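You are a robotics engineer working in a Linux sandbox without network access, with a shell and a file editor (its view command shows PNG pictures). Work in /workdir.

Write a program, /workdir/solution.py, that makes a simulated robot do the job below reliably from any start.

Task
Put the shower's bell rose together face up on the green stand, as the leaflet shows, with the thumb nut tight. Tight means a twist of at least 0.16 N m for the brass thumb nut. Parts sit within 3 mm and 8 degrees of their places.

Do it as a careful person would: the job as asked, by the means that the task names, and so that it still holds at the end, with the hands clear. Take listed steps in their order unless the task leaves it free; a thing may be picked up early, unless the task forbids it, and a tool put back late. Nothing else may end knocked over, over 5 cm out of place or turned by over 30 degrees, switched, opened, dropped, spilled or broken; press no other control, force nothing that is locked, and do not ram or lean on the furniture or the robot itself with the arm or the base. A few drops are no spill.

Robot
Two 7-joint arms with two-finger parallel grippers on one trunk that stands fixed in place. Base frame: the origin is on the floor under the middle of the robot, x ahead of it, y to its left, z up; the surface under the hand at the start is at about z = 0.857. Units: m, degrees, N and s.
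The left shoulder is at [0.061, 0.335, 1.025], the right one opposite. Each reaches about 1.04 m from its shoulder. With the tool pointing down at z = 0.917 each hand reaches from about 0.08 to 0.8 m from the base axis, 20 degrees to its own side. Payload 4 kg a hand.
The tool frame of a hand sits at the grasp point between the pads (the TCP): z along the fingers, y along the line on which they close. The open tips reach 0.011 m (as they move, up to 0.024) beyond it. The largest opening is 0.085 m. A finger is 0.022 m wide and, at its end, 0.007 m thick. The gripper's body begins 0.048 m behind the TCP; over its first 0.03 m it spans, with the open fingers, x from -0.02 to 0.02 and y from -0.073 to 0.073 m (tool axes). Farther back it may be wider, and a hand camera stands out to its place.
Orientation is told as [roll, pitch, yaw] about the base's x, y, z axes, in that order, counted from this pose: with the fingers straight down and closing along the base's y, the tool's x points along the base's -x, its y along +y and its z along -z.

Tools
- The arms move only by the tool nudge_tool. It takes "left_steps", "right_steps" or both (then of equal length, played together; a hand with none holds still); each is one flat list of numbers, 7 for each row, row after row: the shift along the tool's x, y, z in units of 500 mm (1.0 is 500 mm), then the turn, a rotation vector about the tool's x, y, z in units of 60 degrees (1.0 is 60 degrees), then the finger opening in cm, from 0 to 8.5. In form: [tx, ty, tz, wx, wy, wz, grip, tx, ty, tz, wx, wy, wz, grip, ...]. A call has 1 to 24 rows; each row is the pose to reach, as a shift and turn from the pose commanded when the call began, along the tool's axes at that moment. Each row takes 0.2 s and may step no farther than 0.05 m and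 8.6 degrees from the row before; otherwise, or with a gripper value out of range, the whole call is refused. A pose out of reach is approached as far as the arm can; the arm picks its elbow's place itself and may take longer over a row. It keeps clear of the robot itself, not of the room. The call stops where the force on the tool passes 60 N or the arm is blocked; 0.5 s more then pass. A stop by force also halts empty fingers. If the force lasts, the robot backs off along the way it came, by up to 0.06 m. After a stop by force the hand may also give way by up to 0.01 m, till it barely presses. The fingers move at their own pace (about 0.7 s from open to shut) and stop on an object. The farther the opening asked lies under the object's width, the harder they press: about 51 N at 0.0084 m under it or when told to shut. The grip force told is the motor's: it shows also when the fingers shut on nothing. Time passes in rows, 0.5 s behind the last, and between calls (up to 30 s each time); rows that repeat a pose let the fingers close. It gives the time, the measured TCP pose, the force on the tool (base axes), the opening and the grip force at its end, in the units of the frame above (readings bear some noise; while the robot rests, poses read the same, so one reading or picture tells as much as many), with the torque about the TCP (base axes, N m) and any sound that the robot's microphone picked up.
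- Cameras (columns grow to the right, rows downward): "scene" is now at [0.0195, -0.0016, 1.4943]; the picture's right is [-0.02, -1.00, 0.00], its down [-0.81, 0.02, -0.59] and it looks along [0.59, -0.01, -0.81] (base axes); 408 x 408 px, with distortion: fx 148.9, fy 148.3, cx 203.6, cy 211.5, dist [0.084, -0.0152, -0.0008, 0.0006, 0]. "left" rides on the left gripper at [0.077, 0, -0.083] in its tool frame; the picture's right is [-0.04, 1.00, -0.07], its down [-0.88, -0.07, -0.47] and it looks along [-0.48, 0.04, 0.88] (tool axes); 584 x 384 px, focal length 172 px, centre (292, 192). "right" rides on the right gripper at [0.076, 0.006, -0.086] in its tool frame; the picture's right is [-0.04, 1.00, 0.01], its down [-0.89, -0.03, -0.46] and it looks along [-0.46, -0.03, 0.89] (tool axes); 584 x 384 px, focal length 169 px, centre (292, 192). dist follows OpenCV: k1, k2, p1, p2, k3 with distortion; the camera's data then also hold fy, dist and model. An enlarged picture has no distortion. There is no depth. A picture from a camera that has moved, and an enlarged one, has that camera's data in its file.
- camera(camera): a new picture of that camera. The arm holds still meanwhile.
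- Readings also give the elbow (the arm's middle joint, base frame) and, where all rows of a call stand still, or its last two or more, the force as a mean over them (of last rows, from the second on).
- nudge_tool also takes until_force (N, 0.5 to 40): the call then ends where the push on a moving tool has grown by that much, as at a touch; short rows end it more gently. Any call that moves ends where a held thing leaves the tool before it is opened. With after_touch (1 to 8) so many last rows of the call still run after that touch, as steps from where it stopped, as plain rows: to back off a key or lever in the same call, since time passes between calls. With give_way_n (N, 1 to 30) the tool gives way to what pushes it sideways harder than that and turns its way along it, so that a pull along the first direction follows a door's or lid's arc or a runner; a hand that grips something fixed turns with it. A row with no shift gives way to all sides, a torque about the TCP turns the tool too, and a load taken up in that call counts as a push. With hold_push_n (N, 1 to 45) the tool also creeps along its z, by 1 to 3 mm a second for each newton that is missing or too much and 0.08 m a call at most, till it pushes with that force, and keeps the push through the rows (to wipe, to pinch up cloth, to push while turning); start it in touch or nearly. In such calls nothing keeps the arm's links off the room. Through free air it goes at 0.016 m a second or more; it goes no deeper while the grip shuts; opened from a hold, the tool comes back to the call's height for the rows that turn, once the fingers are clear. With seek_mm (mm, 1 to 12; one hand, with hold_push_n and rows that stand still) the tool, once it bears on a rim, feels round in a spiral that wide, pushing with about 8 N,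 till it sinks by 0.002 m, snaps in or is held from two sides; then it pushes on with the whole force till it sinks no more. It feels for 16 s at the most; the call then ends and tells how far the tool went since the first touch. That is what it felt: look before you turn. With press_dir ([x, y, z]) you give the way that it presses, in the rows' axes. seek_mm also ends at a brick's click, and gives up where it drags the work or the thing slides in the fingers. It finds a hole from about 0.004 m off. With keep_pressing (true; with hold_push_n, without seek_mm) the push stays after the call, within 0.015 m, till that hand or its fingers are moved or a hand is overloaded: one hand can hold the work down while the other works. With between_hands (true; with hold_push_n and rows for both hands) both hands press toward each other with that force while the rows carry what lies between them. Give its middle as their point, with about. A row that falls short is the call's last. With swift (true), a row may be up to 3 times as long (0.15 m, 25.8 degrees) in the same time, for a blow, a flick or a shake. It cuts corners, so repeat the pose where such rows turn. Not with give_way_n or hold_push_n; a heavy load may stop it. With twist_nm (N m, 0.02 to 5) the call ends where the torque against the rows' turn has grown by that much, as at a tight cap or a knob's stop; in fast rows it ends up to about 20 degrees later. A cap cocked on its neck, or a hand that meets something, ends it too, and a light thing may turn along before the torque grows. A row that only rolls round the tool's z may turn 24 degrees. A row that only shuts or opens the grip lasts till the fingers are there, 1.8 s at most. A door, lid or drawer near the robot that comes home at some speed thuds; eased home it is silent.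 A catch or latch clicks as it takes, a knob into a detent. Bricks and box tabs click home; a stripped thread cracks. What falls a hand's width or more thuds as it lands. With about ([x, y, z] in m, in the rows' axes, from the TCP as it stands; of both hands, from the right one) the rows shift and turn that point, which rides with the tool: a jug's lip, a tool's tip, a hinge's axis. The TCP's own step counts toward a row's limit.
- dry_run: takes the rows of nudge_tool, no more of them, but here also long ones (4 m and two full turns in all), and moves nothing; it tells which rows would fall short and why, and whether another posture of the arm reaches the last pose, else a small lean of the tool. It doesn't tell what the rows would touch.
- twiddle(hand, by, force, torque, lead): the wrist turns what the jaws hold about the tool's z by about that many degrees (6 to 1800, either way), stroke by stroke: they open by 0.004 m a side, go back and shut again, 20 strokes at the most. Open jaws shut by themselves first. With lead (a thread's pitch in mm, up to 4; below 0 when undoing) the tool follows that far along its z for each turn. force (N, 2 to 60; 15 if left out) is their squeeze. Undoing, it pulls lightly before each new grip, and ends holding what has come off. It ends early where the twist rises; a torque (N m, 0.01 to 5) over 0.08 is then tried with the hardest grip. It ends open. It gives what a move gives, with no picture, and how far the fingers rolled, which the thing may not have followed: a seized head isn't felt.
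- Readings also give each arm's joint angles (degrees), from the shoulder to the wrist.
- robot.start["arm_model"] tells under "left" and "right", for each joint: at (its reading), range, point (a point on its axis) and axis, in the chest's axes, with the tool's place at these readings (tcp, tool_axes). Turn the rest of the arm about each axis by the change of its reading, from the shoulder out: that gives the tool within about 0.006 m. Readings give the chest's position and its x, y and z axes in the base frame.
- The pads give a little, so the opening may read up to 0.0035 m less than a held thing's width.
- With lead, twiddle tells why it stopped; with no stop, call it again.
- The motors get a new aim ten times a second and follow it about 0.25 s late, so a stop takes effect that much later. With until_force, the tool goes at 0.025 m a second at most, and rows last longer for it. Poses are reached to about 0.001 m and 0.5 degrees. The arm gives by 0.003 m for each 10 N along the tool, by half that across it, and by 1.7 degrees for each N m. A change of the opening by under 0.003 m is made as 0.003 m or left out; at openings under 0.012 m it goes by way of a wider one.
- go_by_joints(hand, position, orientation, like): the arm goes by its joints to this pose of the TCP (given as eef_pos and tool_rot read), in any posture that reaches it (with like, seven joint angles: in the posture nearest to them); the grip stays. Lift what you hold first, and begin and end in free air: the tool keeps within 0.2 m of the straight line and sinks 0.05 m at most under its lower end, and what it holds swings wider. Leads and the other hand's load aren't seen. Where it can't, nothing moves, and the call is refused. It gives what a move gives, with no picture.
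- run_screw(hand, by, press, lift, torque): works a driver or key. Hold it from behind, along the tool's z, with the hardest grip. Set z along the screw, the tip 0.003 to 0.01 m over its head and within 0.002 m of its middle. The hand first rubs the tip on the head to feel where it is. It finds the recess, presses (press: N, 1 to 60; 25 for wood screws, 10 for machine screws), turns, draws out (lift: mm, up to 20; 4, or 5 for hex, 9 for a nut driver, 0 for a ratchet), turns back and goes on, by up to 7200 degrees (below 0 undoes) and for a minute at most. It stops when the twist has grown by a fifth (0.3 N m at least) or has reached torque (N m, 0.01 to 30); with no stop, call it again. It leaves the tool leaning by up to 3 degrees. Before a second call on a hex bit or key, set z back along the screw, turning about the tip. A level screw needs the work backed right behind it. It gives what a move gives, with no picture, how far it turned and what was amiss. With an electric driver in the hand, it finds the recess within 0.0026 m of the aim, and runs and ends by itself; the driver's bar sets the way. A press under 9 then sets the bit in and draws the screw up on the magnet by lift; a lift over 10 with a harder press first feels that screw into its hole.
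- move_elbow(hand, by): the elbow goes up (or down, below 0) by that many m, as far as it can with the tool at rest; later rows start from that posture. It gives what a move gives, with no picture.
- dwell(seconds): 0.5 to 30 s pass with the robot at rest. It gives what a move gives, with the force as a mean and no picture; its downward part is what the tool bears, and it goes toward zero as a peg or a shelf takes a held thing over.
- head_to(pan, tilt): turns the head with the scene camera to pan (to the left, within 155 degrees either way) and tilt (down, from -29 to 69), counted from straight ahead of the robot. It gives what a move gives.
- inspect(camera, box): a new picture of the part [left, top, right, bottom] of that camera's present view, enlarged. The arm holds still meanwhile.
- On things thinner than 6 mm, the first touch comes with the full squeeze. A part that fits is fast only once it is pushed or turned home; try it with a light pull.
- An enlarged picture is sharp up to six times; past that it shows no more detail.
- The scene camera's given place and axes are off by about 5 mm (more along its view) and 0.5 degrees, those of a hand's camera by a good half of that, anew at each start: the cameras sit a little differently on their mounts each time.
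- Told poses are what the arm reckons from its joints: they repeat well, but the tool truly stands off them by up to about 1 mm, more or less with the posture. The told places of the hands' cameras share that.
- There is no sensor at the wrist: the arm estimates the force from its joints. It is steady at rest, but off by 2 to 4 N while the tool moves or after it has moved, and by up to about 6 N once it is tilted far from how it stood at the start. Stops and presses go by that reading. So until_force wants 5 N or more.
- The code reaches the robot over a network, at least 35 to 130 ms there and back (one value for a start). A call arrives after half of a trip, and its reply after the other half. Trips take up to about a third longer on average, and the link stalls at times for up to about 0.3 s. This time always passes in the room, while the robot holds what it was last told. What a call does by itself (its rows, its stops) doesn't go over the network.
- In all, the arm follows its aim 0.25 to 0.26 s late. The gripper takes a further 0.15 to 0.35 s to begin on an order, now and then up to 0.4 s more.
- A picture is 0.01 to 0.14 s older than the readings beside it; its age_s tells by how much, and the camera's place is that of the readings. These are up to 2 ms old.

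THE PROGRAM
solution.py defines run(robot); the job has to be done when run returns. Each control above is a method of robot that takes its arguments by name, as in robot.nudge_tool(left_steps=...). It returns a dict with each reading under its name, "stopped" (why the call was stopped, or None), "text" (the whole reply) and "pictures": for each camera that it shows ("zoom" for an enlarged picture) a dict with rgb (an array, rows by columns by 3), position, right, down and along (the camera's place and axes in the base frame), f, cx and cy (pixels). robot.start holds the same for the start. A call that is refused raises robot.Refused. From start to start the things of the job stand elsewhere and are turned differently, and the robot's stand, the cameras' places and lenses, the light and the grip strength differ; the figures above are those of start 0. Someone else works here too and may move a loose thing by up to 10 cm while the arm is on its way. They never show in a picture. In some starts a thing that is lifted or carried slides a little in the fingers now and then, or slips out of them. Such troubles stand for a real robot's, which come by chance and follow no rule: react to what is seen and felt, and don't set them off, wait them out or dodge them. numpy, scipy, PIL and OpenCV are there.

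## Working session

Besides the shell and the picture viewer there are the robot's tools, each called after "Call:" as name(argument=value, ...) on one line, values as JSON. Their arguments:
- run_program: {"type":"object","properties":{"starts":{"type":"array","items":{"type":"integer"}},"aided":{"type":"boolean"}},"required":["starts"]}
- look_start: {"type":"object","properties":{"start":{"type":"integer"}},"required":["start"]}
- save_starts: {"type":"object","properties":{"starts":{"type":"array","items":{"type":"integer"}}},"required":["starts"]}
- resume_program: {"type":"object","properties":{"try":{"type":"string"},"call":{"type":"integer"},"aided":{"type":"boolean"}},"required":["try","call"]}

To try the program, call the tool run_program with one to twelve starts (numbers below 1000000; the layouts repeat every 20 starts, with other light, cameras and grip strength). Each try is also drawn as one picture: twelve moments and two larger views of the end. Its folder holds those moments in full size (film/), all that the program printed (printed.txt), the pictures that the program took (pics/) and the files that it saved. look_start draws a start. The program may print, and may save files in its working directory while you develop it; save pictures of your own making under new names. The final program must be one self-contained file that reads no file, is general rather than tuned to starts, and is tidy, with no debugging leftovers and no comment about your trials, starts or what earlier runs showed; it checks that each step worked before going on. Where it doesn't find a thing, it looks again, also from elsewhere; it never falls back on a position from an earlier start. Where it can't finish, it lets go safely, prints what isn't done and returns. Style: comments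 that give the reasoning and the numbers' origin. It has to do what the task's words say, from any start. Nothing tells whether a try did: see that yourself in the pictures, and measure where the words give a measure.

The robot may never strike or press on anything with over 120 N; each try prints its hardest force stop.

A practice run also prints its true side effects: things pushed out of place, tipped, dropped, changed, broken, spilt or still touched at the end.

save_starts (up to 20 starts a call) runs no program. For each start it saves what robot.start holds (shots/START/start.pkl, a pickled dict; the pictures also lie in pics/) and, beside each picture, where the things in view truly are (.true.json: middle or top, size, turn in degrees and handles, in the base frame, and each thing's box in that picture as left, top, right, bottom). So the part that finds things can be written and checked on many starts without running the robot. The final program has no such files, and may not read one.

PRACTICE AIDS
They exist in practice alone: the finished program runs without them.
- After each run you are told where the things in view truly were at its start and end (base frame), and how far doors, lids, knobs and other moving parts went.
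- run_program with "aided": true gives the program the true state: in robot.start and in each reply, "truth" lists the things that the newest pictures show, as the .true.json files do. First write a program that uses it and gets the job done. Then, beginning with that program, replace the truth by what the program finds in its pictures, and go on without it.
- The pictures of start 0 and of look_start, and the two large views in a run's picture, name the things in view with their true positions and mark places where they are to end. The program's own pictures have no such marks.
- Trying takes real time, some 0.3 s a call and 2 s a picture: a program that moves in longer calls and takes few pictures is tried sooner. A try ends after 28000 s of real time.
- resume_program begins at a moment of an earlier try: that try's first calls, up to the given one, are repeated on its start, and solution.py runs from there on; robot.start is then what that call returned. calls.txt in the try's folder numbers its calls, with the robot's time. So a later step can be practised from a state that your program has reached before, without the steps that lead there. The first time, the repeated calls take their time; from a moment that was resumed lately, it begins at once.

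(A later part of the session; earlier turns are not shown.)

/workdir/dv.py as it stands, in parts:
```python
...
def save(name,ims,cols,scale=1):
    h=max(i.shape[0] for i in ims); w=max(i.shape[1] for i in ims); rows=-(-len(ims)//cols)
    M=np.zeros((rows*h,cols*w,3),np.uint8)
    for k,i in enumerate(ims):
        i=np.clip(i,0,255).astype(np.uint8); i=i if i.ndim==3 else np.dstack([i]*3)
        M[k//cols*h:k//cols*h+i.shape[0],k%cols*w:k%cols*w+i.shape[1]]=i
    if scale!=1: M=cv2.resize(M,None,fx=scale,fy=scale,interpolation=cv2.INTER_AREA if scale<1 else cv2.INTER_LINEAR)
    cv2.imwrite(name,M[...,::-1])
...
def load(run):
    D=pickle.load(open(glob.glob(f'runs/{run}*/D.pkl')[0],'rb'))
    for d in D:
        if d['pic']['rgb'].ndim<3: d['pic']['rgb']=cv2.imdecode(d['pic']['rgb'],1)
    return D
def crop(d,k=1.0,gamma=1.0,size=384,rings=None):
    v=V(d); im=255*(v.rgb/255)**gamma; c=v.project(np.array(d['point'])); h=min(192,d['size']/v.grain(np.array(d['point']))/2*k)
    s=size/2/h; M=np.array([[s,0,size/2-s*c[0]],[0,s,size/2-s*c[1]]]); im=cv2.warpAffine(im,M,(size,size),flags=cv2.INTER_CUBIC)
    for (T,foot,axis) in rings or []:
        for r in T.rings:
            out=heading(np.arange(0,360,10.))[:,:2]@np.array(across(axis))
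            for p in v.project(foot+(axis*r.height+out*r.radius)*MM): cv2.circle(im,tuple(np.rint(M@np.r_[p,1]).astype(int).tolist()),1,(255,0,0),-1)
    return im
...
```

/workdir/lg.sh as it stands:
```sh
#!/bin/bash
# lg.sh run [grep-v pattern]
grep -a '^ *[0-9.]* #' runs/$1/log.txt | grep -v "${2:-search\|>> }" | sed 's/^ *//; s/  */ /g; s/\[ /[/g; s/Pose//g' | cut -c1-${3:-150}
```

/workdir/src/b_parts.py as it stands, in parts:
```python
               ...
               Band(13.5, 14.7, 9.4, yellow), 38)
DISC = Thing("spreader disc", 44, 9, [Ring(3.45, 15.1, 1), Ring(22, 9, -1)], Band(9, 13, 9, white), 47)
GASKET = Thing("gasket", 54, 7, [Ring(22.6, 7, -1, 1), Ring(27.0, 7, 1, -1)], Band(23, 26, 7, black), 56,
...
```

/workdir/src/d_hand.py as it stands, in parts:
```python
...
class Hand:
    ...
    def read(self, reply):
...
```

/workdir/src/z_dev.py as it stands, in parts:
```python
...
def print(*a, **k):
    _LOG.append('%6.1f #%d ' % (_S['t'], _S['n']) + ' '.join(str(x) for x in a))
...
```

```bash
cd /workdir; for s in 41 42 43 44 46 47 48 49 50 51; do echo "== $s"; ./lg.sh 021_start$s 'zzz' 210 | grep -a '!!\| seated \|NOT\|depth' | grep -av 'twiddle' | sed 's/^[0-9.]* //; s/spreader //; s/flow //; s/grit //; s/nozzle //; s/thumb //; s/seated //; s/depth 0.0\([0-9][0-9][0-9]\)[0-9]* .*/d\1/' | cut -c1-200 | tr '\n' ';'; echo; done
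```

```text
== 41
#70 bell [-0.2 -0.1 -0.1] [0. 0.] 0.91;#91 d197;#98 limiter [0.3 0.5 -0.2] [0.3 -0.7] 0.82;#121 d194;#128 screen [0.1 -0.5 -1.3] [0.9 1.3] 0.82;#151 d205;#158 disc [0.3 0.2 -0.1] [0.3 0.2] 0.86;#182 d195;#189 gasket [0.4 1.8 0. ] [-0.1 -0.1] 0.3;#215 d175;#222 plate [0.8 -0.6 -1.3] [-0.1 -0.7] 0.65;#246 d019;#328 nut [0.1 -0.8 -1.4] [-0.6 0.3] 0.84;
== 42
#98 bell [-0.5 -0.1 -0.5] [0.1 0.1] 0.92;#121 d193;#128 limiter [0.5 -1.1 -0.6] [-0.2 0.5] 0.77;#163 d191;#170 screen [0.4 -0.1 -1. ] [0.2 1.2] 0.75;#192 d198;#199 disc [-0. -0.1 -0.4] [0.2 0.5] 0.76;#220 d202;#227 gasket [0. -0.5 0.1] [-0.2 -0.2] 0.79;#250 d171;#257 plate [0.5 -0.1 -0.1] [0. -0.1] 0.9;#271 NOT PLACED nut gap 0.032;#296 d022;#340 nut [0.3 -0.5 -0.6] [-0.7 0.6] 0.93;
== 43
#114 bell [0.1 -0.2 -0.5] [-0. 0.6] 0.91;#137 d196;#144 limiter [0. -0.6 -0.3] [1.1 0.4] 0.74;#158 NOT PLACED screen gap 0.0379;#184 d204;#191 screen [-0.2 0.2 -0.5] [0. 0.5] 0.84;#219 d190;#226 disc [0.7 -0.7 -0.1] [-0.2 0.3] 0.85;#252 d212;#259 gasket [-0.5 -0.6 -0.4] [-0.1 0.2] 0.84;#289 d172;#296 plate [-0. -0.3 -0. ] [-0.4 -0.2] 0.82;#322 d027;#365 nut [0.2 0. -0.1] [-1.7 0.4] 0.93;
== 44
#79 bell [0.3 -0.5 -0.6] [-0.1 0.6] 0.83;#105 d199;#112 limiter [-0.3 -0.1 0.4] [0.4 -0.8] 0.76;#137 d201;#144 screen [-1. 0.4 -0.1] [0.1 0.5] 0.85;#173 d196;#180 disc [-0.4 -0.5 -0.2] [-0.2 0.3] 0.63;#213 d188;#220 gasket [-1.2 0.3 0. ] [0.3 -0.1] 0.83;#243 d166;#250 plate [0.4 -0.1 0.1] [0. -0.1] 0.84;#275 d024;#319 nut [-0.2 0. -0. ] [-0.8 0.1] 0.92;
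== 46
#77 bell [-0.1 -0.4 -0.3] [0. 0.3] 0.92;#107 d212;#114 limiter [0.4 0.4 -0.7] [0.2 0.9] 0.8;#136 d203;#143 screen [0.4 0.4 -0.6] [-0.1 0.5] 0.84;#165 d199;#172 disc [0.1 -0.5 -0.9] [0.3 0.3] 0.82;
== 47
#91 bell [0.5 0. 0.2] [0. 0.] 0.89;#114 d194;#121 limiter [-0.3 -0.2 -0.5] [-0.4 -0.3] 0.8;#144 d199;#151 screen [-0.3 -0.4 -1.3] [0.6 0.9] 0.85;#174 d209;#181 disc [0.1 0.8 -0.4] [0.2 0.1] 0.87;#205 d189;#212 NOT SEATED gasket;#236 d177;#243 plate [0.4 -0.3 -0.6] [0. 0.2] 0.82;#269 d029;#313 nut [0. 0.5 -0.6] [-0.4 0. ] 0.92;
== 48
#28 !! nudge_tool [0.3262, -0.3043, 0.9248] [33.9, 4.4, 30.9, 128.0, -3.0, 48.4, 88.5] ['stops so far: 1, the hardest at 60 N', 'stopped in row 8 (right hand): the force on the tool passed its limit a;#29 !! nudge_tool [0.3267, -0.3039, 0.9248] [33.9, 4.5, 30.8, 128.0, -3.0, 48.4, 88.5] ['stops so far: 1, the hardest at 60 N', "stopped in row 3 (right hand): the force on the tool changed by as much;#61 !! nudge_tool [0.3293, -0.3051, 0.9674] [33.1, 0.0, 28.4, 122.5, -0.1, 57.7, 55.6] ['stops so far: 1, the hardest at 60 N', "stopped in row 5 (right hand): the force on the tool changed by as much;#62 !! nudge_tool [0.3291, -0.3051, 0.9674] [33.0, 0.0, 28.4, 122.5, 0.0, 57.7, 55.6] ['stops so far: 1, the hardest at 60 N', "stopped in row 3 (right hand): the force on the tool changed by as much ;#64 !! nudge_tool [0.3286, -0.305, 0.9674] [33.1, -0.4, 27.9, 122.8, 0.4, 57.3, 58.2] ['stops so far: 1, the hardest at 60 N', "stopped in row 4 (right hand): the force on the tool changed by as much ;#65 !! nudge_tool [0.3286, -0.3049, 0.9674] [33.0, -0.4, 27.8, 122.8, 0.4, 57.3, 58.2] ['stops so far: 1, the hardest at 60 N', "stopped in row 4 (right hand): the force on the tool changed by as much;#67 !! nudge_tool [0.3288, -0.3052, 0.9677] [32.5,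 0.0, 28.0, 122.4, -0.2, 57.8, 63.6] ['stops so far: 1, the hardest at 60 N', "stopped in row 4 (right hand): the force on the tool changed by as much;#68 !! nudge_tool [0.3287, -0.3054, 0.9676] [32.3, -0.1, 28.0, 122.5, -0.4, 57.7, 63.9] ['stops so far: 1, the hardest at 60 N', "stopped in row 4 (right hand): the force on the tool changed by as muc;#70 !! nudge_tool [0.3287, -0.3055, 0.9682] [32.4, -0.4, 27.5, 122.6, 0.3, 57.6, 67.0] ['stops so far: 1, the hardest at 60 N', "stopped in row 4 (right hand): the force on the tool changed by as much;#71 !! nudge_tool [0.3286, -0.3052, 0.9677] [32.2, -0.4, 27.6, 122.7, 0.0, 57.4, 67.3] ['stops so far: 1, the hardest at 60 N', "stopped in row 3 (right hand): the force on the tool changed by as much;#75 !! nudge_tool [0.3287, -0.3051, 0.9678] [32.1, -0.3, 27.3, 122.7, 0.1, 57.4, 71.3] ['stops so far: 1, the hardest at 60 N', "stopped in row 4 (right hand): the force on the tool changed by as much;#76 !! nudge_tool [0.3287, -0.3051, 0.9678] [32.1, -0.4, 27.2, 122.7, 0.2, 57.4, 71.3] ['stops so far: 1, the hardest at 60 N', "stopped in row 3 (right hand): the force on the tool changed by as much;#78 !! nudge_tool [0.3288, -0.3052, 0.9678] [31.7, -0.1, 27.3, 122.4, -0.3, 57.7, 75.6] ['stops so far: 1, the hardest at 60 N', "stopped in row 4 (right hand): the force on the tool changed by as muc;#79 !! nudge_tool [0.3288, -0.3052, 0.9678] [31.7, -0.1, 27.2, 122.4, -0.2, 57.7, 75.6] ['stops so far: 1, the hardest at 60 N', "stopped in row 3 (right hand): the force on the tool changed by as muc;#82 !! nudge_tool [0.329, -0.3053, 0.9678] [31.5, 0.0, 27.0, 122.4, -0.3, 57.7, 79.8] ['stops so far: 1, the hardest at 60 N', "stopped in row 4 (right hand): the force on the tool changed by as much ;#83 !! nudge_tool [0.3289, -0.3053, 0.9679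] [31.4, 0.0, 27.0, 122.4, -0.2, 57.7, 79.7] ['stops so far: 1, the hardest at 60 N', "stopped in row 3 (right hand): the force on the tool changed by as much;#86 !! nudge_tool [0.3293, -0.3053, 0.9685] [31.6, -0.1, 26.5, 122.4, 0.4, 57.7, 82.8] ['stops so far: 1, the hardest at 60 N', "stopped in row 4 (right hand): the force on the tool changed by as much;#87 !! nudge_tool [0.3287, -0.3052, 0.9675] [31.4, -0.3, 26.5, 122.6, 0.2, 57.4, 83.1] ['stops so far: 1, the hardest at 60 N', "stopped in row 4 (right hand): the force on the tool changed by as much;#88 !! nudge_tool [0.3287, -0.3052, 0.9675] [31.3, -0.2, 26.4, 122.6, 0.1, 57.5, 83.2] ['stops so far: 1, the hardest at 60 N', "stopped in row 3 (right hand): the force on the tool changed by as much;#91 !! nudge_tool [0.3291, -0.3054, 0.9678] [31.2, 0.0, 26.2, 122.3, 0.3, 57.8, 86.9] ['stops so far: 1, the hardest at 60 N', "stopped in row 4 (right hand): the force on the tool changed by as much ;#92 !! nudge_tool [0.3289, -0.3051, 0.9674] [31.1, 0.0, 26.1, 122.5, 0.2, 57.6, 87.0] ['stops so far: 1, the hardest at 60 N', "stopped in row 3 (right hand): the force on the tool changed by as much ;#95 !! nudge_tool [0.329, -0.3048, 0.9672] [31.0, -0.1, 25.9, 122.6, 0.3, 57.5, 90.6] ['stops so far: 1, the hardest at 60 N', "stopped in row 4 (right hand): the force on the tool changed by as much ;#96 !! nudge_tool [0.329, -0.3049, 0.967] [30.9, 0.0, 25.8, 122.5, 0.3, 57.5, 90.6] ['stops so far: 1, the hardest at 60 N', "stopped in row 3 (right hand): the force on the tool changed by as much as;#99 !! nudge_tool [0.3289, -0.3051, 0.9666] [30.5, 0.0, 25.9, 122.6, -0.1, 57.4, 95.3] ['stops so far: 1, the hardest at 60 N', "stopped in row 5 (right hand): the force on the tool changed by as much;#100 !! nudge_tool [0.3288, -0.3051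, 0.9666] [30.4, 0.0, 25.8, 122.6, -0.1, 57.4, 95.2] ['stops so far: 1, the hardest at 60 N', "stopped in row 3 (right hand): the force on the tool changed by as muc;#110 bell [0.2 -0.4 -0.4] [-0.1 0.3] 0.92;#135 d204;#142 limiter [0.8 0.3 0.9] [-0.8 -1.1] 0.81;#169 d208;#176 screen [-0.3 -1.1 -1.4] [0.2 1.3] 0.84;#203 d170;#210 disc [-0.6 0.4 -0.1] [0. 0.1] 0.91;#235 d205;#242 NOT SEATED gasket;#267 !! nudge_tool [0.3296, -0.3046, 0.9774] [33.6, -1.5, 28.4, 121.6, 0.6, 59.0, 84.8] ['stops so far: 1, the hardest at 60 N', "stopped in row 11 (right hand): the force on the tool changed by as mu;#268 !! nudge_tool [0.3295, -0.3042, 0.9774] [33.7, -1.7, 28.1, 121.8, 0.9, 58.8, 84.2] ['stops so far: 1, the hardest at 60 N', "stopped in row 3 (right hand): the force on the tool changed by as muc;#268 d136;#275 NOT SEATED plate;#304 !! nudge_tool [0.3284, -0.3046, 0.9966] [29.2, -2.5, 23.4, 118.6, 1.0, 63.6, 83.7] ['stops so far: 1, the hardest at 60 N', "stopped in row 6 (right hand): the force on the tool changed by as muc;#305 !! nudge_tool [0.3289, -0.304, 0.9965] [29.4, -2.3, 23.1, 118.4, 1.3, 63.9, 83.1] ['stops so far: 1, the hardest at 60 N', "stopped in row 3 (right hand): the force on the tool changed by as much;#305 d030;#336 nut [0.3 0.3 1.7] [-0.2 -0.2] 0.91;
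== 49
#81 bell [-0.4 0.2 -0.4] [0.2 0.2] 0.9;#105 d193;#112 limiter [-0.9 -0.1 -1. ] [0.6 1.1] 0.81;#136 d186;#143 screen [0. -0.3 -1.1] [0.2 0.9] 0.85;#166 d199;#173 disc [0.2 -0.1 -0. ] [-0.1 -0.1] 0.86;#201 NOT PLACED gasket gap 0.0068;
== 50
#106 bell [0.2 0.5 0.1] [-0.2 -0.1] 0.94;#129 d192;#136 limiter [-0.3 0.1 -1.1] [-0.1 0.2] 0.81;#162 d190;#169 screen [0.5 -1. -0.9] [-0.3 0.3] 0.84;#192 d203;#199 disc [-0.2 -0.7 -1.1] [0.1 0.6] 0.8;#224 d189;#231 NOT SEATED gasket;#252 d174;#259 plate [0. -0.2 -0.9] [-0.1 0.1] 0.84;#282 d026;#325 nut [1. 0.2 -1. ] [-1. -1.1] 0.87;
== 51
#69 bell [-0. 0.3 -0.1] [0.1 0.1] 0.94;#94 d179;#101 limiter [-0. 0.6 0.1] [-0.5 -0.2] 0.82;#128 d202;#135 screen [0. -0.1 -1.1] [-0.5 0.8] 0.65;#144 NOT PLACED disc gap 0.0853;#170 d202;#177 disc [-0.3 -0.3 -0.4] [1.1 1.9] 0.59;#203 d199;#210 NOT SEATED gasket;#233 d135;#240 plate [0.4 -0.5 1.9] [-5.5 7.2] 0.82;
```

```bash
cd /workdir && cat > cl.py <<'E'
import pickle,sys,glob,numpy as np
C=pickle.load(open(glob.glob(f'runs/{sys.argv[1]}*/C.pkl')[0],'rb'))
a,b=int(sys.argv[2]),int(sys.argv[3])
for c in C:
    if a<=c[0]<=b and c[1]!='inspect': print(c[0],c[1][:7],c[2],c[3][-16:],[round(x*1000,1) for x in c[4]],c[5],round(c[6]*1000,1),'F',c[7],'T',c[8],str(c[10])[:40] if c[10] else '')
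E
python3 cl.py 021_start48 24 31; grep -a '#28 \|calib ' runs/021_start48/log.txt | cut -c1-900; for s in 41 42 43 44 46 47 49 50 51; do python3 cl.py 021_start$s 24 40 | grep -a 'calibrate' | grep 'stopped\|force' | head -2 | cut -c1-170; done
```

```text
24 nudge_t 34.9 /calibrate [299.0, -279.8, 1051.9] [0.2, -0.2, 139.7] 85.0 F [-0.1, -1.1, -2.3] T [-0.03, -0.13, 0.13] 
26 nudge_t 39.3 /calibrate [326.0, -304.5, 951.5] [-0.2, -0.1, -90.3] 27.7 F [0.2, -0.9, 0.4] T [-0.02, -0.13, -0.04] 
27 nudge_t 40.3 /calibrate [325.9, -304.6, 933.5] [-0.2, -0.1, -90.3] 27.7 F [0.3, 0.3, 0.2] T [-0.24, 0.11, 0.05] 
28 nudge_t 42.4 /calibrate [326.2, -304.3, 924.8] [-0.2, -0.1, -90.3] 27.7 F [-0.1, -0.9, -0.8] T [-0.07, -0.09, -0.16] stopped in row 8 (right hand): the force
29 nudge_t 43.6 /calibrate [326.7, -303.9, 924.8] [-0.2, -0.1, -90.3] 27.7 F [-0.3, -0.5, -0.8] T [-0.23, -0.21, -0.02] stopped in row 3 (right hand): the force
30 nudge_t 45.0 /calibrate [326.0, -304.6, 1000.4] [0.1, 0.1, -90.4] 27.7 F [-0.4, 0.0, -1.4] T [-0.12, 0.11, -0.02] 
31 nudge_t 47.7 /note_places [399.1, -20.9, 1169.8] [0.1, -0.1, -20.0] 85.0 F [-0.9, -1.7, 0.2] T [0.12, -0.3, 0.09] 
  42.4 #28 !! nudge_tool [0.3262, -0.3043, 0.9248] [33.9, 4.4, 30.9, 128.0, -3.0, 48.4, 88.5] ['stops so far: 1, the hardest at 60 N', 'stopped in row 8 (right hand): the force on the tool passed its limit at 60 N (the readings are from after the stop); the commanded pose is now the measured one']
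  43.6 #29 calib Pose(foot=array([ 0.3282, -0.3046,  0.9008]), axis=array([0., 0., 1.]), quality=1.0) [ 0.0022 -0.0027 -0.0003  0.0024 -0.0051  0.0012] 0.008270460561206838
28 nudge_t 39.6 /calibrate [350.3, -134.9, 921.2] [-0.2, 0.3, -90.2] 27.2 F [-1.2, 2.1, 1.1] T [-0.59, -0.3, 0.03] stopped in row 5 (right hand): the force
29 nudge_t 40.8 /calibrate [350.8, -134.8, 921.2] [-0.2, 0.3, -90.2] 27.2 F [-1.1, 1.5, 1.7] T [-0.23, -0.11, -0.08] stopped in row 3 (right hand): the force
33 nudge_t 45.4 /calibrate [486.0, -232.8, 921.2] [0.0, 0.0, -90.2] 26.8 F [0.3, -0.5, 0.7] T [0.11, 0.09, -0.01] stopped in row 9 (right hand): the force
34 nudge_t 46.8 /calibrate [486.1, -232.7, 921.2] [0.0, 0.0, -90.2] 26.8 F [0.3, -0.3, 0.4] T [0.06, 0.03, 0.13] stopped in row 3 (right hand): the force
28 nudge_t 39.5 /calibrate [472.2, -180.8, 907.4] [0.0, 0.0, -89.7] 27.1 F [-0.9, 1.9, 3.2] T [-0.24, 0.09, 0.28] stopped in row 9 (right hand): the force
29 nudge_t 40.8 /calibrate [472.5, -180.8, 907.4] [-0.1, 0.0, -89.7] 27.1 F [-0.9, 2.6, 3.5] T [-0.35, -0.01, 0.17] stopped in row 3 (right hand): the force
28 nudge_t 37.6 /calibrate [477.8, -193.1, 917.8] [0.0, -0.1, -90.2] 27.2 F [-0.8, 0.0, 1.3] T [0.06, -0.11, -0.01] stopped in row 5 (right hand): the force
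29 nudge_t 38.8 /calibrate [477.8, -193.0, 917.8] [0.0, -0.1, -90.2] 27.2 F [-0.7, 0.2, 1.0] T [0.09, -0.12, 0.0] stopped in row 3 (right hand): the force
28 nudge_t 55.4 /calibrate [404.4, -298.2, 921.3] [0.0, 0.0, -89.9] 27.5 F [-0.7, 1.5, 3.6] T [-0.17, -0.16, 0.05] stopped in row 5 (right hand): the force
29 nudge_t 56.6 /calibrate [404.7, -298.1, 921.4] [0.1, 0.0, -89.9] 27.5 F [-0.2, 1.5, 3.3] T [-0.14, -0.03, 0.15] stopped in row 3 (right hand): the force
28 nudge_t 43.7 /calibrate [375.3, -270.8, 915.7] [-0.3, -0.1, -90.2] 27.3 F [2.6, -2.3, 0.4] T [0.43, 0.41, 0.32] stopped in row 9 (right hand): the force
29 nudge_t 45.0 /calibrate [375.7, -270.9, 915.6] [0.0, 0.0, -90.3] 27.3 F [3.8, -1.2, -0.6] T [0.19, 0.6, 0.41] stopped in row 3 (right hand): the force
28 nudge_t 44.7 /calibrate [378.2, -325.3, 911.4] [-0.1, 0.0, -90.2] 27.4 F [2.7, 1.8, -0.2] T [-0.24, 0.5, 0.01] stopped in row 9 (right hand): the force
29 nudge_t 45.9 /calibrate [377.8, -325.2, 911.4] [-0.1, 0.0, -90.2] 27.4 F [1.9, 1.2, -0.3] T [-0.28, 0.49, -0.08] stopped in row 3 (right hand): the force
28 nudge_t 40.1 /calibrate [433.3, -217.3, 919.5] [-0.1, 0.0, -90.4] 27.2 F [-0.1, -0.3, 2.8] T [0.01, 0.02, 0.09] stopped in row 8 (right hand): the force
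29 nudge_t 41.4 /calibrate [433.3, -217.3, 919.5] [-0.1, 0.0, -90.4] 27.2 F [-0.2, -0.2, 2.3] T [0.0, -0.09, 0.09] stopped in row 3 (right hand): the force
28 nudge_t 40.8 /calibrate [407.7, -187.4, 907.0] [-0.1, 0.2, -90.2] 26.7 F [0.0, -0.9, 1.8] T [0.25, -0.02, 0.13] stopped in row 4 (right hand): the force
29 nudge_t 42.0 /calibrate [407.8, -187.5, 907.0] [-0.2, 0.2, -90.2] 26.7 F [-0.9, -1.1, 1.5] T [0.26, -0.14, 0.07] stopped in row 3 (right hand): the force
```

```bash
cd /workdir && for s in 46 47 48 49; do echo "== $s"; ./lg.sh 021_start$s 'search\|>> \|<< \|!! \|grasp' 130 | sed -n '/seated spreader/,/plate xyz/p' | sed 's/^[0-9.]* //' | grep -av 'gasket xyzab (.*zzz' | awk '!(/gasket xyz / && prev ~ /xyzab/) {print} {prev=$0}' | head -24; done
```

```text
== 46
#172 seated spreader disc [0.1 -0.5 -0.9] [0.3 0.3] 0.82
#175 fit [v47] gasket xyz ([364.4 -21.1 871.2] ax[0. 0.] q0.91) 
#180 fit [v49,v50] gasket xyz ([364.4 -21. 871.6] ax[0. 0.] q0.92) 
#190 fit [v51] gasket xyzab ([364.3 -21.2 897.2] ax[-0.5 -0. ] q0.74) 
#193 fit [v52] bell xy ([395.4 -296.2 885.8] ax[0. 0.] q0.20) TRUE [402, -298] z[886, 966] yaw-7 tilt0
#193 fit [v52] bell xy ([399.4 -296.5 885.8] ax[0. 0.] q0.21) TRUE [402, -298] z[886, 966] yaw-7 tilt0
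#193 fit [v52] bell xy ([397.9 -294.6 885.8] ax[0. 0.] q0.23) TRUE [402, -298] z[886, 966] yaw-7 tilt0
#193 fit [v52] bell xy ([395.8 -293.8 885.8] ax[0. 0.] q0.21) TRUE [402, -298] z[886, 966] yaw-7 tilt0
#193 fit [v52] bell xy ([393.5 -294.2 885.8] ax[0. 0.] q0.20) TRUE [402, -298] z[886, 966] yaw-7 tilt0
#193 fit [v52] bell xy ([393. -296.6 885.8] ax[0. 0.] q0.23) TRUE [402, -298] z[886, 966] yaw-7 tilt0
#193 fit [v52] bell xy ([393.6 -298.1 885.8] ax[0. 0.] q0.19) TRUE [402, -298] z[886, 966] yaw-7 tilt0
#193 fit [v52] bell xy ([395.7 -299.5 885.8] ax[0. 0.] q0.20) TRUE [402, -298] z[886, 966] yaw-7 tilt0
#193 fit [v52] bell xy ([398.6 -298. 885.8] ax[0. 0.] q0.23) TRUE [402, -298] z[886, 966] yaw-7 tilt0
#201 fit [v56] bell xy ([395.6 -296.4 885.8] ax[0. 0.] q0.20) TRUE [402, -298] z[886, 966] yaw-7 tilt0
#201 fit [v56] bell xy ([399.1 -296.4 885.8] ax[0. 0.] q0.19) TRUE [402, -298] z[886, 966] yaw-7 tilt0
#201 fit [v56] bell xy ([398. -294.8 885.8] ax[0. 0.] q0.23) TRUE [402, -298] z[886, 966] yaw-7 tilt0
#201 fit [v56] bell xy ([395.8 -293.8 885.8] ax[0. 0.] q0.20) TRUE [402, -298] z[886, 966] yaw-7 tilt0
#201 fit [v56] bell xy ([393.8 -294.1 885.8] ax[0. 0.] q0.20) TRUE [402, -298] z[886, 966] yaw-7 tilt0
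#201 fit [v56] bell xy ([393. -296.5 885.8] ax[0. 0.] q0.17) TRUE [402, -298] z[886, 966] yaw-7 tilt0
#201 fit [v56] bell xy ([393.8 -298. 885.8] ax[0. 0.] q0.16) TRUE [402, -298] z[886, 966] yaw-7 tilt0
#201 fit [v56] bell xy ([395.9 -299.4 885.8] ax[0. 0.] q0.20) TRUE [402, -298] z[886, 966] yaw-7 tilt0
#201 fit [v56] bell xy ([398.8 -298.1 885.8] ax[0. 0.] q0.27) TRUE [402, -298] z[886, 966] yaw-7 tilt0
#202 Not done: lost the stand
== 47
#181 seated spreader disc [0.1 0.8 -0.4] [0.2 0.1] 0.87
#184 fit [v46] gasket xyz ([323.2 133.4 865.4] ax[0. 0.] q0.88) TRUE [323, 134] z[866, 873] yaw-43 tilt0
#189 fit [v48,v49] gasket xyz ([323.2 133.4 865.2] ax[0. 0.] q0.91) TRUE [323, 134] z[866, 873] yaw-43 tilt0
#196 fit [v50] gasket xyzab ([322. 133.8 891. ] ax[-0.2 0.1] q0.73) TRUE [321, 134] z[891, 899] yaw-43 tilt0
#199 fit [v51] bell xy ([376.6 -271.4 880.4] ax[0. 0.] q0.94) TRUE [377, -271] z[880, 960] yaw-45 tilt0
#204 fit [v52] gasket xyzab ([376.4 -271.8 946.8] ax[-0.2 0.4] q0.69) TRUE [376, -271] z[947, 954] yaw-43 tilt0
#205 depth 0.018979335196859348 0.000644195208763132
#212 fit [v53] gasket xyz ([376. -272.2 936.3] ax[0. 0.] q0.23) TRUE [375, -271] z[935, 947] yaw-43 tilt5
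#212 fit [v53] gasket xyz ([379.6 -272.8 933.5] ax[0. 0.] q0.17) TRUE [375, -271] z[935, 947] yaw-43 tilt5
#212 fit [v53] gasket xyz ([379.6 -267. 939.4] ax[0. 0.] q0.17) TRUE [375, -271] z[935, 947] yaw-43 tilt5
#212 fit [v53] gasket xyz ([376.8 -267.7 936.7] ax[0. 0.] q0.27) TRUE [375, -271] z[935, 947] yaw-43 tilt5
#212 fit [v53] gasket xyz ([374.5 -267.9 938.5] ax[0. 0.] q0.11) TRUE [375, -271] z[935, 947] yaw-43 tilt5
#212 fit [v53] gasket xyz ([375.5 -270.7 938. ] ax[0. 0.] q0.31) TRUE [375, -271] z[935, 947] yaw-43 tilt5
#212 fit [v53] gasket xyz ([375.4 -274.7 933.1] ax[0. 0.] q0.37) TRUE [375, -271] z[935, 947] yaw-43 tilt5
#212 fit [v53] gasket xyz ([376.2 -273. 936. ] ax[0. 0.] q0.32) TRUE [375, -271] z[935, 947] yaw-43 tilt5
#212 fit [v53] gasket xyz ([377.5 -271.6 937.7] ax[0. 0.] q0.31) TRUE [375, -271] z[935, 947] yaw-43 tilt5
#212 NOT SEATED gasket
#215 fit [v55] nozzle plate xyz ([344.1 19.2 866.1] ax[0. 0.] q1.00) TRUE [344, 19] z[866, 875] yaw-179 tilt0
== 48
#210 seated spreader disc [-0.6 0.4 -0.1] [0. 0.1] 0.91
#213 fit [v47] gasket xyz ([338.3 -18.1 875.4] ax[0. 0.] q0.89) TRUE [338, -18] z[875, 882] yaw4 tilt0
#218 fit [v49,v50] gasket xyz ([338.3 -18. 875. ] ax[0. 0.] q0.91) TRUE [338, -18] z[875, 882] yaw4 tilt0
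#225 fit [v51] gasket xyzab ([337.7 -18.3 900.1] ax[-0.3 0. ] q0.69) TRUE [338, -19] z[900, 907] yaw5 tilt0
#228 fit [v52] bell xy ([328.7 -304.7 889.6] ax[0. 0.] q0.95) TRUE [329, -305] z[889, 969] yaw-120 tilt0
#232 fit [v53] gasket xyzab ([329.2 -304.3 955.6] ax[0.4 -0.1] q0.67) TRUE [329, -305] z[955, 962] yaw5 tilt0
#234 fit [v54] gasket xyzab ([328.3 -304. 955.4] ax[0.4 0. ] q0.65) TRUE [328, -304] z[955, 962] yaw5 tilt0
#235 depth 0.02055923164121254 -0.00035698587902588397
#242 fit [v55] gasket xyz ([331.9 -300.8 945.2] ax[0. 0.] q0.20) TRUE [332, -304] z[944, 958] yaw2 tilt6
#242 fit [v55] gasket xyz ([334.5 -297.9 948.7] ax[0. 0.] q0.19) TRUE [332, -304] z[944, 958] yaw2 tilt6
#242 fit [v55] gasket xyz ([333.8 -296.9 947.9] ax[0. 0.] q0.16) TRUE [332, -304] z[944, 958] yaw2 tilt6
#242 fit [v55] gasket xyz ([332.3 -295.8 948.3] ax[0. 0.] q0.15) TRUE [332, -304] z[944, 958] yaw2 tilt6
#242 fit [v55] gasket xyz ([330.1 -299.9 943.1] ax[0. 0.] q0.16) TRUE [332, -304] z[944, 958] yaw2 tilt6
#242 fit [v55] gasket xyz ([328.9 -300.2 946.2] ax[0. 0.] q0.23) TRUE [332, -304] z[944, 958] yaw2 tilt6
#242 fit [v55] gasket xyz ([328.7 -302.1 946.5] ax[0. 0.] q0.27) TRUE [332, -304] z[944, 958] yaw2 tilt6
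#242 fit [v55] gasket xyz ([332. -302.7 947.7] ax[0. 0.] q0.27) TRUE [332, -304] z[944, 958] yaw2 tilt6
#242 fit [v55] gasket xyz ([333.8 -300.9 947.6] ax[0. 0.] q0.15) TRUE [332, -304] z[944, 958] yaw2 tilt6
#242 NOT SEATED gasket
#245 fit [v57] nozzle plate xyz ([374.1 41.9 875.4] ax[0. 0.] q1.00) TRUE [374, 41] z[875, 884] yaw80 tilt0
== 49
#173 seated spreader disc [0.2 -0.1 -0. ] [-0.1 -0.1] 0.86
#176 fit [v46] gasket xyz ([399.7 -9.1 861.6] ax[0. 0.] q0.91) TRUE [400, -10] z[861, 868] yaw-94 tilt0
#181 fit [v48,v49] gasket xyz ([399.7 -9.1 861.5] ax[0. 0.] q0.95) TRUE [400, -10] z[861, 868] yaw-94 tilt0
#191 fit [v50] gasket xyzab ([396.6 -5.5 886. ] ax[-0.8 0.3] q0.21) TRUE [399, -10] z[887, 894] yaw-94 tilt0
#191 fit [v50] gasket xyzab ([399.5 -3. 888.6] ax[-2.9 -1.8] q0.18) TRUE [399, -10] z[887, 894] yaw-94 tilt0
#191 fit [v50] gasket xyzab ([399.3 -1.6 887.8] ax[-0.5 -3.7] q0.13) TRUE [399, -10] z[887, 894] yaw-94 tilt0
#191 fit [v50] gasket xyzab ([397.3 -2.9 884.4] ax[0.8 3.9] q0.17) TRUE [399, -10] z[887, 894] yaw-94 tilt0
#191 fit [v50] gasket xyzab ([394.9 -2.5 886.7] ax[-4.2 -2.8] q0.23) TRUE [399, -10] z[887, 894] yaw-94 tilt0
#191 fit [v50] gasket xyzab ([394.4 -5. 886.5] ax[-5. 1.5] q0.16) TRUE [399, -10] z[887, 894] yaw-94 tilt0
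#191 fit [v50] gasket xyzab ([395.6 -7.8 884.6] ax[-2.2 0.7] q0.18) TRUE [399, -10] z[887, 894] yaw-94 tilt0
#191 fit [v50] gasket xyzab ([398.4 -8.7 887.2] ax[-0.1 -0.2] q0.64) TRUE [399, -10] z[887, 894] yaw-94 tilt0
#191 fit [v50] gasket xyzab ([399.7 -9.9 884.8] ax[0.8 3.9] q0.31) TRUE [399, -10] z[887, 894] yaw-94 tilt0
#194 fit [v51] bell xy ([379. -325. 875.9] ax[0. 0.] q0.91) TRUE [378, -326] z[875, 955] yaw-22 tilt0
#201 fit [v52] gasket xyzab ([377.5 -319.6 943.9] ax[3.1 -0.8] q0.21) TRUE [379, -326] z[941, 948] yaw-94 tilt0
#201 fit [v52] gasket xyzab ([380.3 -319.3 943.7] ax[-3.7 -1.8] q0.24) TRUE [379, -326] z[941, 948] yaw-94 tilt0
#201 fit [v52] gasket xyzab ([379.8 -319.5 942. ] ax[3.7 3.9] q0.23) TRUE [379, -326] z[941, 948] yaw-94 tilt0
#201 fit [v52] gasket xyzab ([377.8 -317.8 941. ] ax[2.6 0.9] q0.23) TRUE [379, -326] z[941, 948] yaw-94 tilt0
#201 fit [v52] gasket xyzab ([375.5 -317.6 942.6] ax[-0.2 -1.7] q0.24) TRUE [379, -326] z[941, 948] yaw-94 tilt0
#201 fit [v52] gasket xyzab ([375.1 -321.4 941.4] ax[-2.6 1. ] q0.17) TRUE [379, -326] z[941, 948] yaw-94 tilt0
#201 fit [v52] gasket xyzab ([376.7 -323.9 939.6] ax[0.1 2.8] q0.23) TRUE [379, -326] z[941, 948] yaw-94 tilt0
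#201 fit [v52] gasket xyzab ([378.3 -323.7 943.3] ax[-6.9 2.1] q0.21) TRUE [379, -326] z[941, 948] yaw-94 tilt0
#201 fit [v52] gasket xyzab ([379.5 -323.2 943.2] ax[4. 3.4] q0.28) TRUE [379, -326] z[941, 948] yaw-94 tilt0
#201 NOT PLACED gasket gap 0.0068
#223 Not done: I cannot find the gasket
```

```bash
cd /workdir && cat > /tmp/s.py <<'E'
exec(open('dv.py').read())
A=load('021_start46'); B=load('021_start47'); C=load('021_start48'); D=load('021_start49')
save('pics/m.png',[crop(A[52]),crop(B[52],gamma=.6),crop(B[53],gamma=.6),crop(C[54],gamma=.6),crop(C[55],gamma=.6),crop(C[56],gamma=.6),crop(D[50],gamma=.6),crop(D[52],gamma=.6)],4)
E
python3 /tmp/s.py; python3 cl.py 021_start48 229 238 | cut -c1-160;  python3 cl.py 021_start47 200 208 | cut -c1-160
```

```text
229 nudge_t 259.3 /put:gasket [306.4, -303.4, 1015.3] [0.0, 0.0, -89.6] 6.6 F [-0.9, -1.3, -1.3] T [0.11, -0.2, 0.09] 
230 nudge_t 260.5 /put:gasket [306.6, -304.5, 981.4] [0.1, 0.0, -89.6] 6.6 F [-1.0, 1.2, 0.9] T [-0.28, -0.27, 0.09] 
231 nudge_t 261.4 /put:gasket [305.7, -304.0, 981.3] [0.1, 0.0, -89.6] 6.6 F [-0.7, 0.9, 1.0] T [-0.22, -0.17, 0.08] 
233 nudge_t 262.4 /put:gasket [304.8, -303.8, 981.2] [0.1, 0.0, -89.6] 6.6 F [-0.8, 1.1, 0.9] T [-0.18, -0.2, 0.06] 
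235 nudge_t 263.9 /put:gasket [305.0, -303.8, 975.0] [0.1, 0.0, -89.6] 6.6 F [-0.8, 0.2, 2.0] T [0.0, -0.33, 0.09] 
236 nudge_t 265.4 /put:gasket [305.0, -303.9, 975.0] [0.1, 0.0, -89.6] 10.9 F [-0.5, 0.2, 1.9] T [0.01, -0.3, 0.1] 
237 nudge_t 266.3 /put:gasket [304.7, -303.6, 1009.4] [0.1, 0.1, -89.6] 10.9 F [-0.6, 0.5, -3.5] T [0.05, -0.18, 0.0] 
238 nudge_t 267.9 is_seated:gasket [304.8, -303.6, 1009.4] [0.1, 0.0, -89.6] 85.0 F [-0.6, 0.4, -3.5] T [0.07, -0.18, 0.0] 
200 nudge_t 243.1 /put:gasket [352.2, -271.1, 1004.5] [0.1, 0.4, -90.1] 6.4 F [2.7, 0.9, -1.5] T [-0.13, 0.61, 0.43] 
201 nudge_t 244.3 /put:gasket [352.2, -271.3, 970.0] [0.0, 0.5, -90.2] 6.4 F [0.9, -0.5, -1.4] T [0.16, 0.24, 0.4] 
202 nudge_t 245.2 /put:gasket [353.0, -271.5, 972.6] [0.1, 0.6, -90.2] 6.4 F [-0.1, 1.9, -1.5] T [-0.15, 0.05, 0.2] 
203 nudge_t 246.2 /put:gasket [352.9, -271.3, 972.4] [0.0, 0.0, -90.1] 6.4 F [1.1, 0.4, -1.3] T [0.05, 0.18, 0.29] 
205 nudge_t 247.6 /put:gasket [352.9, -271.4, 966.8] [0.0, 0.0, -90.2] 6.4 F [2.0, 0.8, -0.2] T [-0.15, 0.37, 0.35] 
206 nudge_t 249.2 /put:gasket [352.8, -271.4, 966.8] [0.0, 0.0, -90.2] 10.8 F [2.1, 0.9, -0.2] T [-0.15, 0.38, 0.34] 
207 nudge_t 250.2 /put:gasket [352.9, -271.3, 1001.2] [0.1, 0.1, -90.1] 10.8 F [1.4, 0.8, -1.1] T [-0.1, 0.25, 0.16] 
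208 nudge_t 252.1 is_seated:gasket [353.2, -270.9, 1000.5] [0.0, -0.4, -90.1] 85.1 F [0.5, 0.5, -0.5] T [-0.15, 0.19, 0.28] 
```

View /workdir/pics/m.png

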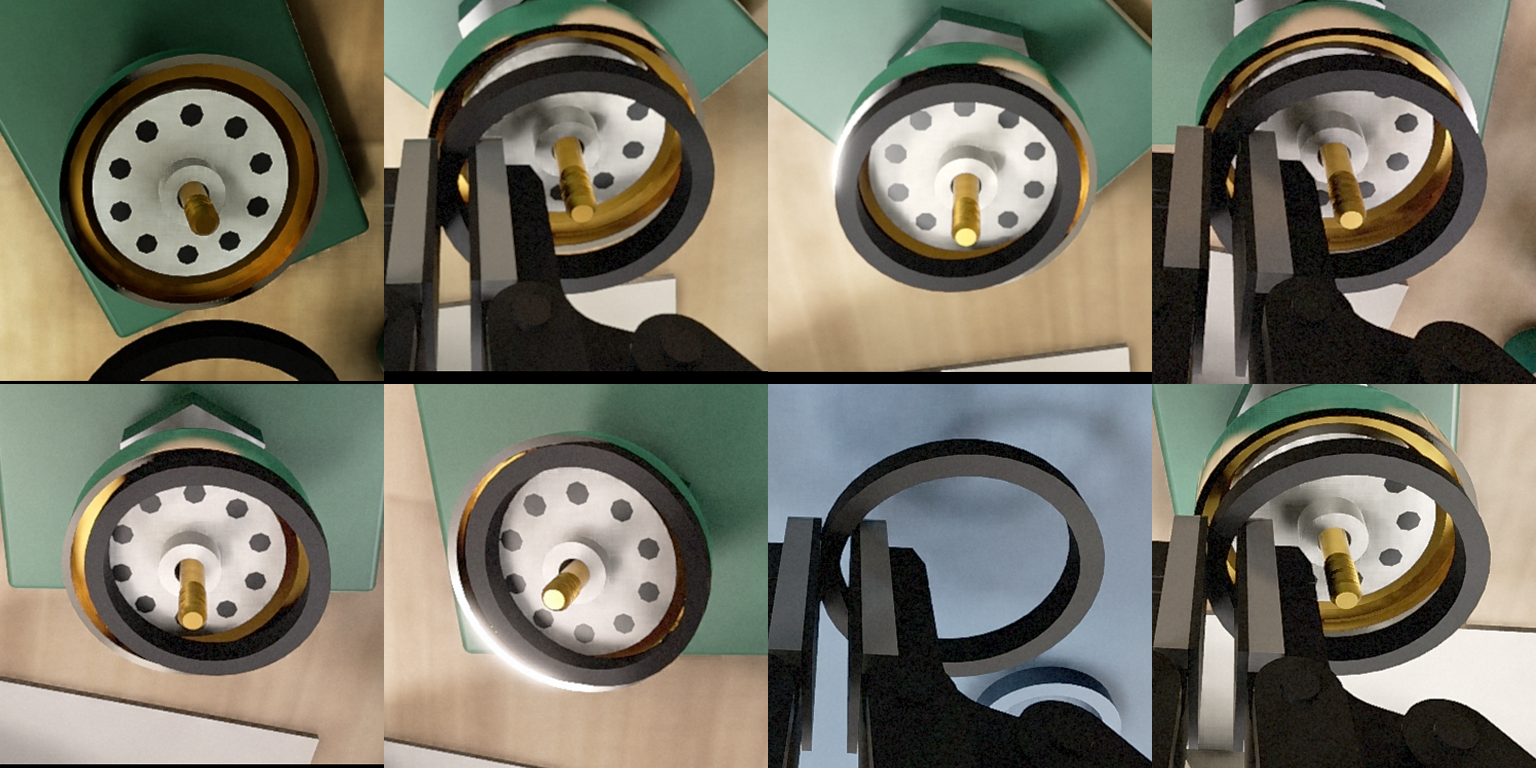

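```bash
cd /workdir && f(){ ./lg.sh 021_start$1 'search\|>> ' 140 | awk -v a=$2 -v b=$3 '{n=substr($2,2)+0} n>=a && n<=b' | sed 's/^[0-9.]* //'; }; echo 42; f 42 258 276; python3 cl.py 021_start42 264 272 | cut -c1-150; echo 43; f 43 145 163; python3 cl.py 021_start43 150 158| cut -c1-150; echo 51; f 51 136 150;  echo 41; grep -a 'twiddle \[' runs/021_start41/log.txt | grep -av '!!' | cut -c8-130 | awk 'NR%3==1'; grep -a '!! twi' runs/021_start41/log.txt | cut -c1-250 | head -4
```

```text
42
#260 fit [v72] thumb nut xyz ([394.7 -40.4 870.8] ax[0. 0.] q1.00) TRUE [394, -41] z[871, 887] yaw106 tilt0
#260 << find thumb nut ([394.7 -40.4 870.8] ax[0. 0.] q1.00) gap 85.3
#261 grasp (np.float64(8.4), np.int64(-150), array([0., -0., 0.]))
#265 fit [v74,v75] thumb nut xyz ([394.7 -40.5 870.5] ax[0. 0.] q0.66) TRUE [474, -3] z[871, 887] yaw105 tilt0
#271 << pick thumb nut None gap 32.0
#271 NOT PLACED thumb nut gap 0.032
264 nudge_t 312.8 /pick:nut [394.5, -41.0, 940.6] [0.0, -0.2, -150.0] 85.3 F [-0.4, -1.1, -0.1] T [0.19, 0.09, -0.09] 
266 nudge_t 315.1 /pick:nut [394.5, -40.9, 940.8] [0.0, -0.2, -150.0] 32.0 F [-0.4, -1.2, -0.1] T [0.17, 0.07, -0.1] 
267 nudge_t 316.4 /pick:nut [394.6, -40.7, 913.6] [0.0, -0.2, -150.0] 32.0 F [0.1, -0.3, 0.3] T [0.01, 0.01, 0.21] 
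268 nudge_t 318.4 /pick:nut [395.1, -40.6, 900.0] [0.0, -0.2, -150.0] 32.0 F [1.3, -0.3, 0.9] T [0.07, 0.1, 0.21] 
269 nudge_t 320.2 /pick:nut [395.1, -40.6, 900.1] [0.0, -0.2, -150.0] 0.0 F [1.2, -0.4, 0.9] T [0.04, 0.1, 0.21] 
270 nudge_t 321.8 /pick:nut [395.1, -40.6, 900.1] [0.0, -0.2, -150.0] 32.0 F [1.2, -0.4, 1.0] T [0.06, 0.11, 0.2] 
271 nudge_t 323.6 /pick:nut [394.7, -40.7, 1005.9] [0.0, -0.1, -150.0] 32.0 F [-0.2, 0.5, -0.8] T [-0.1, -0.04, -0.3] 
272 nudge_t 325.4 /pick:nut [395.1, -40.9, 1005.9] [0.0, -0.2, -150.0] 84.8 F [0.0, 0.7, -0.8] T [-0.1, -0.02, -0.32] 
43
#147 fit [v28] grit screen xyz ([364.1 94. 857.6] ax[0. 0.] q1.00) TRUE [364, 94] z[857, 866] yaw107 tilt0
#147 << find grit screen ([364.1 94. 857.6] ax[0. 0.] q1.00) gap 85.2
#148 grasp (np.float64(9.0), np.int64(-90), array([0., 0., 0.]))
#152 fit [v30,v31] grit screen xyz ([364.1 94. 857.1] ax[0. 0.] q1.00) TRUE [364, 94] z[857, 866] yaw107 tilt0
#158 << pick grit screen None gap 37.9
#158 NOT PLACED grit screen gap 0.0379
150 nudge_t 186.9 /pick:screen [364.0, 93.1, 990.8] [0.1, -0.2, -89.8] 85.2 F [-0.6, -0.2, 0.8] T [0.24, 0.06, 0.13] 
151 nudge_t 188.3 /pick:screen [364.0, 93.9, 922.7] [0.1, -0.1, -89.7] 85.2 F [0.4, 2.3, 0.9] T [-0.32, 0.1, 0.38] 
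153 nudge_t 190.7 /pick:screen [364.1, 94.0, 923.0] [0.1, 0.0, -89.7] 37.9 F [0.4, 2.4, 1.0] T [-0.33, 0.09, 0.39] 
154 nudge_t 192.0 /pick:screen [363.7, 93.6, 893.9] [0.1, 0.0, -89.8] 37.9 F [-1.1, 0.8, 1.2] T [-0.15, 0.0, 0.21] 
155 nudge_t 193.8 /pick:screen [364.0, 93.8, 882.3] [0.1, 0.0, -89.7] 37.9 F [-0.6, 0.1, -0.1] T [0.14, -0.07, 0.33] 
156 nudge_t 195.6 /pick:screen [364.0, 93.8, 882.3] [0.1, 0.0, -89.7] 0.0 F [-0.7, 0.0, 0.0] T [0.15, -0.09, 0.32] 
157 nudge_t 197.4 /pick:screen [363.9, 93.9, 882.3] [0.1, 0.0, -89.7] 37.9 F [-0.8, 0.1, 0.0] T [0.14, -0.1, 0.32] 
158 nudge_t 199.3 /pick:screen [363.7, 93.8, 992.2] [0.1, 0.0, -89.8] 37.9 F [-1.6, 2.3, 0.5] T [-0.13, 0.04, 0.0] 
51
#138 fit [v37] spreader disc xyz ([370. 194.1 857.2] ax[0. 0.] q1.00) TRUE [370, 194] z[857, 872] yaw-50 tilt0
#138 << find spreader disc ([370. 194.1 857.2] ax[0. 0.] q1.00) gap 85.3
#139 grasp (np.float64(9.0), np.int64(-90), array([0., 0., 0.]))
#143 fit [v39,v40] spreader disc xyz ([370. 194.1 857.1] ax[0. 0.] q0.50) TRUE [389, 131] z[857, 872] yaw-49 tilt0
#144 << pick spreader disc None gap 85.3
#144 NOT PLACED spreader disc gap 0.0853
#150 fit [v43] spreader disc xyz ([388.7 130.1 857. ] ax[0. 0.] q1.00) TRUE [389, 131] z[857, 872] yaw-49 tilt0
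#150 << find spreader disc ([388.7 130.1 857. ] ax[0. 0.] q1.00) gap 85.3
41
#247 twiddle [ 0.3499 -0.136   0.9934] -269.80069813524517 [  54.7    8.8   24.7  107.9   -4.3   63.9 -118.1] 180.0
#256 twiddle [ 0.3503 -0.1351  0.9921] -235.60000000000002 [ 33.5   9.2  -0.2 106.9   0.   63.8 -89.3] 180.0
#265 twiddle [ 0.3502 -0.1352  0.991 ] -235.2994763994965 [ 31.    9.6  -2.9 106.8   0.4  64.  -89.3] 180.0
#274 twiddle [ 0.3499 -0.1341  0.9897] -235.09999999999997 [ 30.2   9.6  -4.2 107.    0.8  63.5 -89.8] 180.0
#283 twiddle [ 0.3489 -0.1344  0.9887] -235.29982546685324 [ 29.6   9.3  -5.1 107.5   1.   62.9 -90.4] 180.0
#292 twiddle [ 0.3496 -0.1356  0.9878] -235.2996509326432 [ 29.1   9.7  -4.9 107.3   0.5  63.2 -89.4] 180.0
#301 twiddle [ 0.3489 -0.1354  0.9888] -235.79999999999998 [ 29.3   9.6  -5.2 107.2   1.   63.5 -90.6] 180.0
#310 twiddle [ 0.3509 -0.1354  0.9896] -234.99999999999994 [ 28.9   9.7  -5.5 106.9   1.1  63.5 -89.8] 180.0
#319 twiddle [ 0.3507 -0.1361  0.9903] -235.1 [ 28.8   9.5  -5.5 107.1   1.   63.4 -89.7] 180.0
```

```bash
cd /workdir && cat > /tmp/s.py <<'E'
exec(open('dv.py').read())
for s in (41,42,43,44,47,48,50):
    D=load('021_start%d'%s)
    out=[]
    for d in (D[-4],D[-3],D[-2],D[-1]):
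        out.append(' '.join('%s y%d z%d'%(t['name'].split()[-1],t['yaw'],t['foot_top_z'][0]*1000) for t in d['truth'] if t['name'].split()[-1] in('stand','bell','nut','plate') and 'foot_top_z' in t))
    print(s,out[1],'|',out[2] or out[3])
E
python3 /tmp/s.py; grep -a 'twiddle \[' runs/021_start41/log.txt | grep -av '!!' | awk '{printf "%s:%s ", $1, $7}'; echo; for s in 42 43 44 47 48 50; do echo -n "$s: "; grep -a 'twiddle \[' runs/021_start$s/log.txt | grep -av '!!' | awk '{printf "%s ", $NF}'; grep -a '!! twi' runs/021_start$s/log.txt | sed 's/.*stopped: //' | tr '\n' '|' | cut -c1-200; echo; done
```

```text
41 stand y-10 z865 bell y-134 z885 plate y51 z947 nut y34 z970 | stand y-155 z865 bell y81 z885 plate y-96 z947 nut y-128 z956
42 stand y-33 z865 bell y-34 z886 plate y40 z949 nut y145 z970 | stand y-33 z865 bell y-34 z886 plate y39 z948 nut y111 z957
43 stand y179 z851 bell y-62 z871 plate y-97 z934 nut y-25 z955 | stand y178 z851 bell y-63 z871 plate y-99 z934 nut y-58 z943
44 stand y96 z862 bell y-84 z882 plate y-117 z945 nut y87 z966 | stand y96 z862 bell y-85 z882 plate y-119 z945 nut y45 z954
47 stand y-44 z860 bell y-45 z880 plate y-124 z943 nut y1 z965 | stand y-45 z860 bell y-47 z880 plate y-126 z943 nut y-39 z952
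48 stand y4 z869 bell y-119 z889 plate y25 z950 nut y98 z974 | stand y-1 z869 bell y-121 z889 plate y15 z950 nut y129 z963
50 stand y89 z864 bell y-155 z884 plate y-22 z947 nut y23 z968 | stand y82 z864 bell y-161 z884 plate y-30 z946 nut y-17 z955
295.7:0.9934] 312.3:0.9934] 327.8:0.9927] 343.2:0.9921] 358.9:0.9922] 374.3:0.9914] 390.0:0.991 405.7:0.9909] 421.7:0.9905] 437.7:0.9897] 453.1:0.9897] 468.6:0.9892] 484.4:0.9887] 500.1:0.9879] 517.0:0.9885] 532.7:0.9878] 549.6:0.9884] 566.8:0.9885] 582.2:0.9888] 598.9:0.9894] 614.6:0.99 632.1:0.9896] 649.0:0.9892] 665.9:0.9898] 682.0:0.9903] 
42: 180.0 180.0 180.0 180.0 180.0 180.0 180.0 180.0 180.0 180.0 180.0 158.0 2.0 the twist at the wrist rose to the torque asked for']|the twist at the wrist rose to the torque asked for']|

43: 180.0 180.0 180.0 180.0 180.0 180.0 180.0 180.0 180.0 180.0 180.0 149.0 9.0 the twist at the wrist rose to the torque asked for']|the twist at the wrist rose to the torque asked for']|

44: 180.0 180.0 180.0 180.0 180.0 180.0 180.0 180.0 180.0 180.0 180.0 164.0 2.0 the twist at the wrist rose to the torque asked for']|the twist at the wrist rose to the torque asked for']|

47: 180.0 180.0 180.0 180.0 180.0 180.0 180.0 180.0 180.0 180.0 180.0 164.0 8.0 the twist at the wrist rose to the torque asked for']|the twist at the wrist rose to the torque asked for']|

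48: 180.0 180.0 180.0 180.0 180.0 180.0 180.0 109.0 2.0 the twist at the wrist rose to the torque asked for']|the twist at the wrist rose to the torque asked for']|

50: 180.0 180.0 180.0 180.0 180.0 180.0 180.0 180.0 180.0 180.0 180.0 158.0 9.0 the twist at the wrist rose to the torque asked for']|the twist at the wrist rose to the torque asked for']|
```

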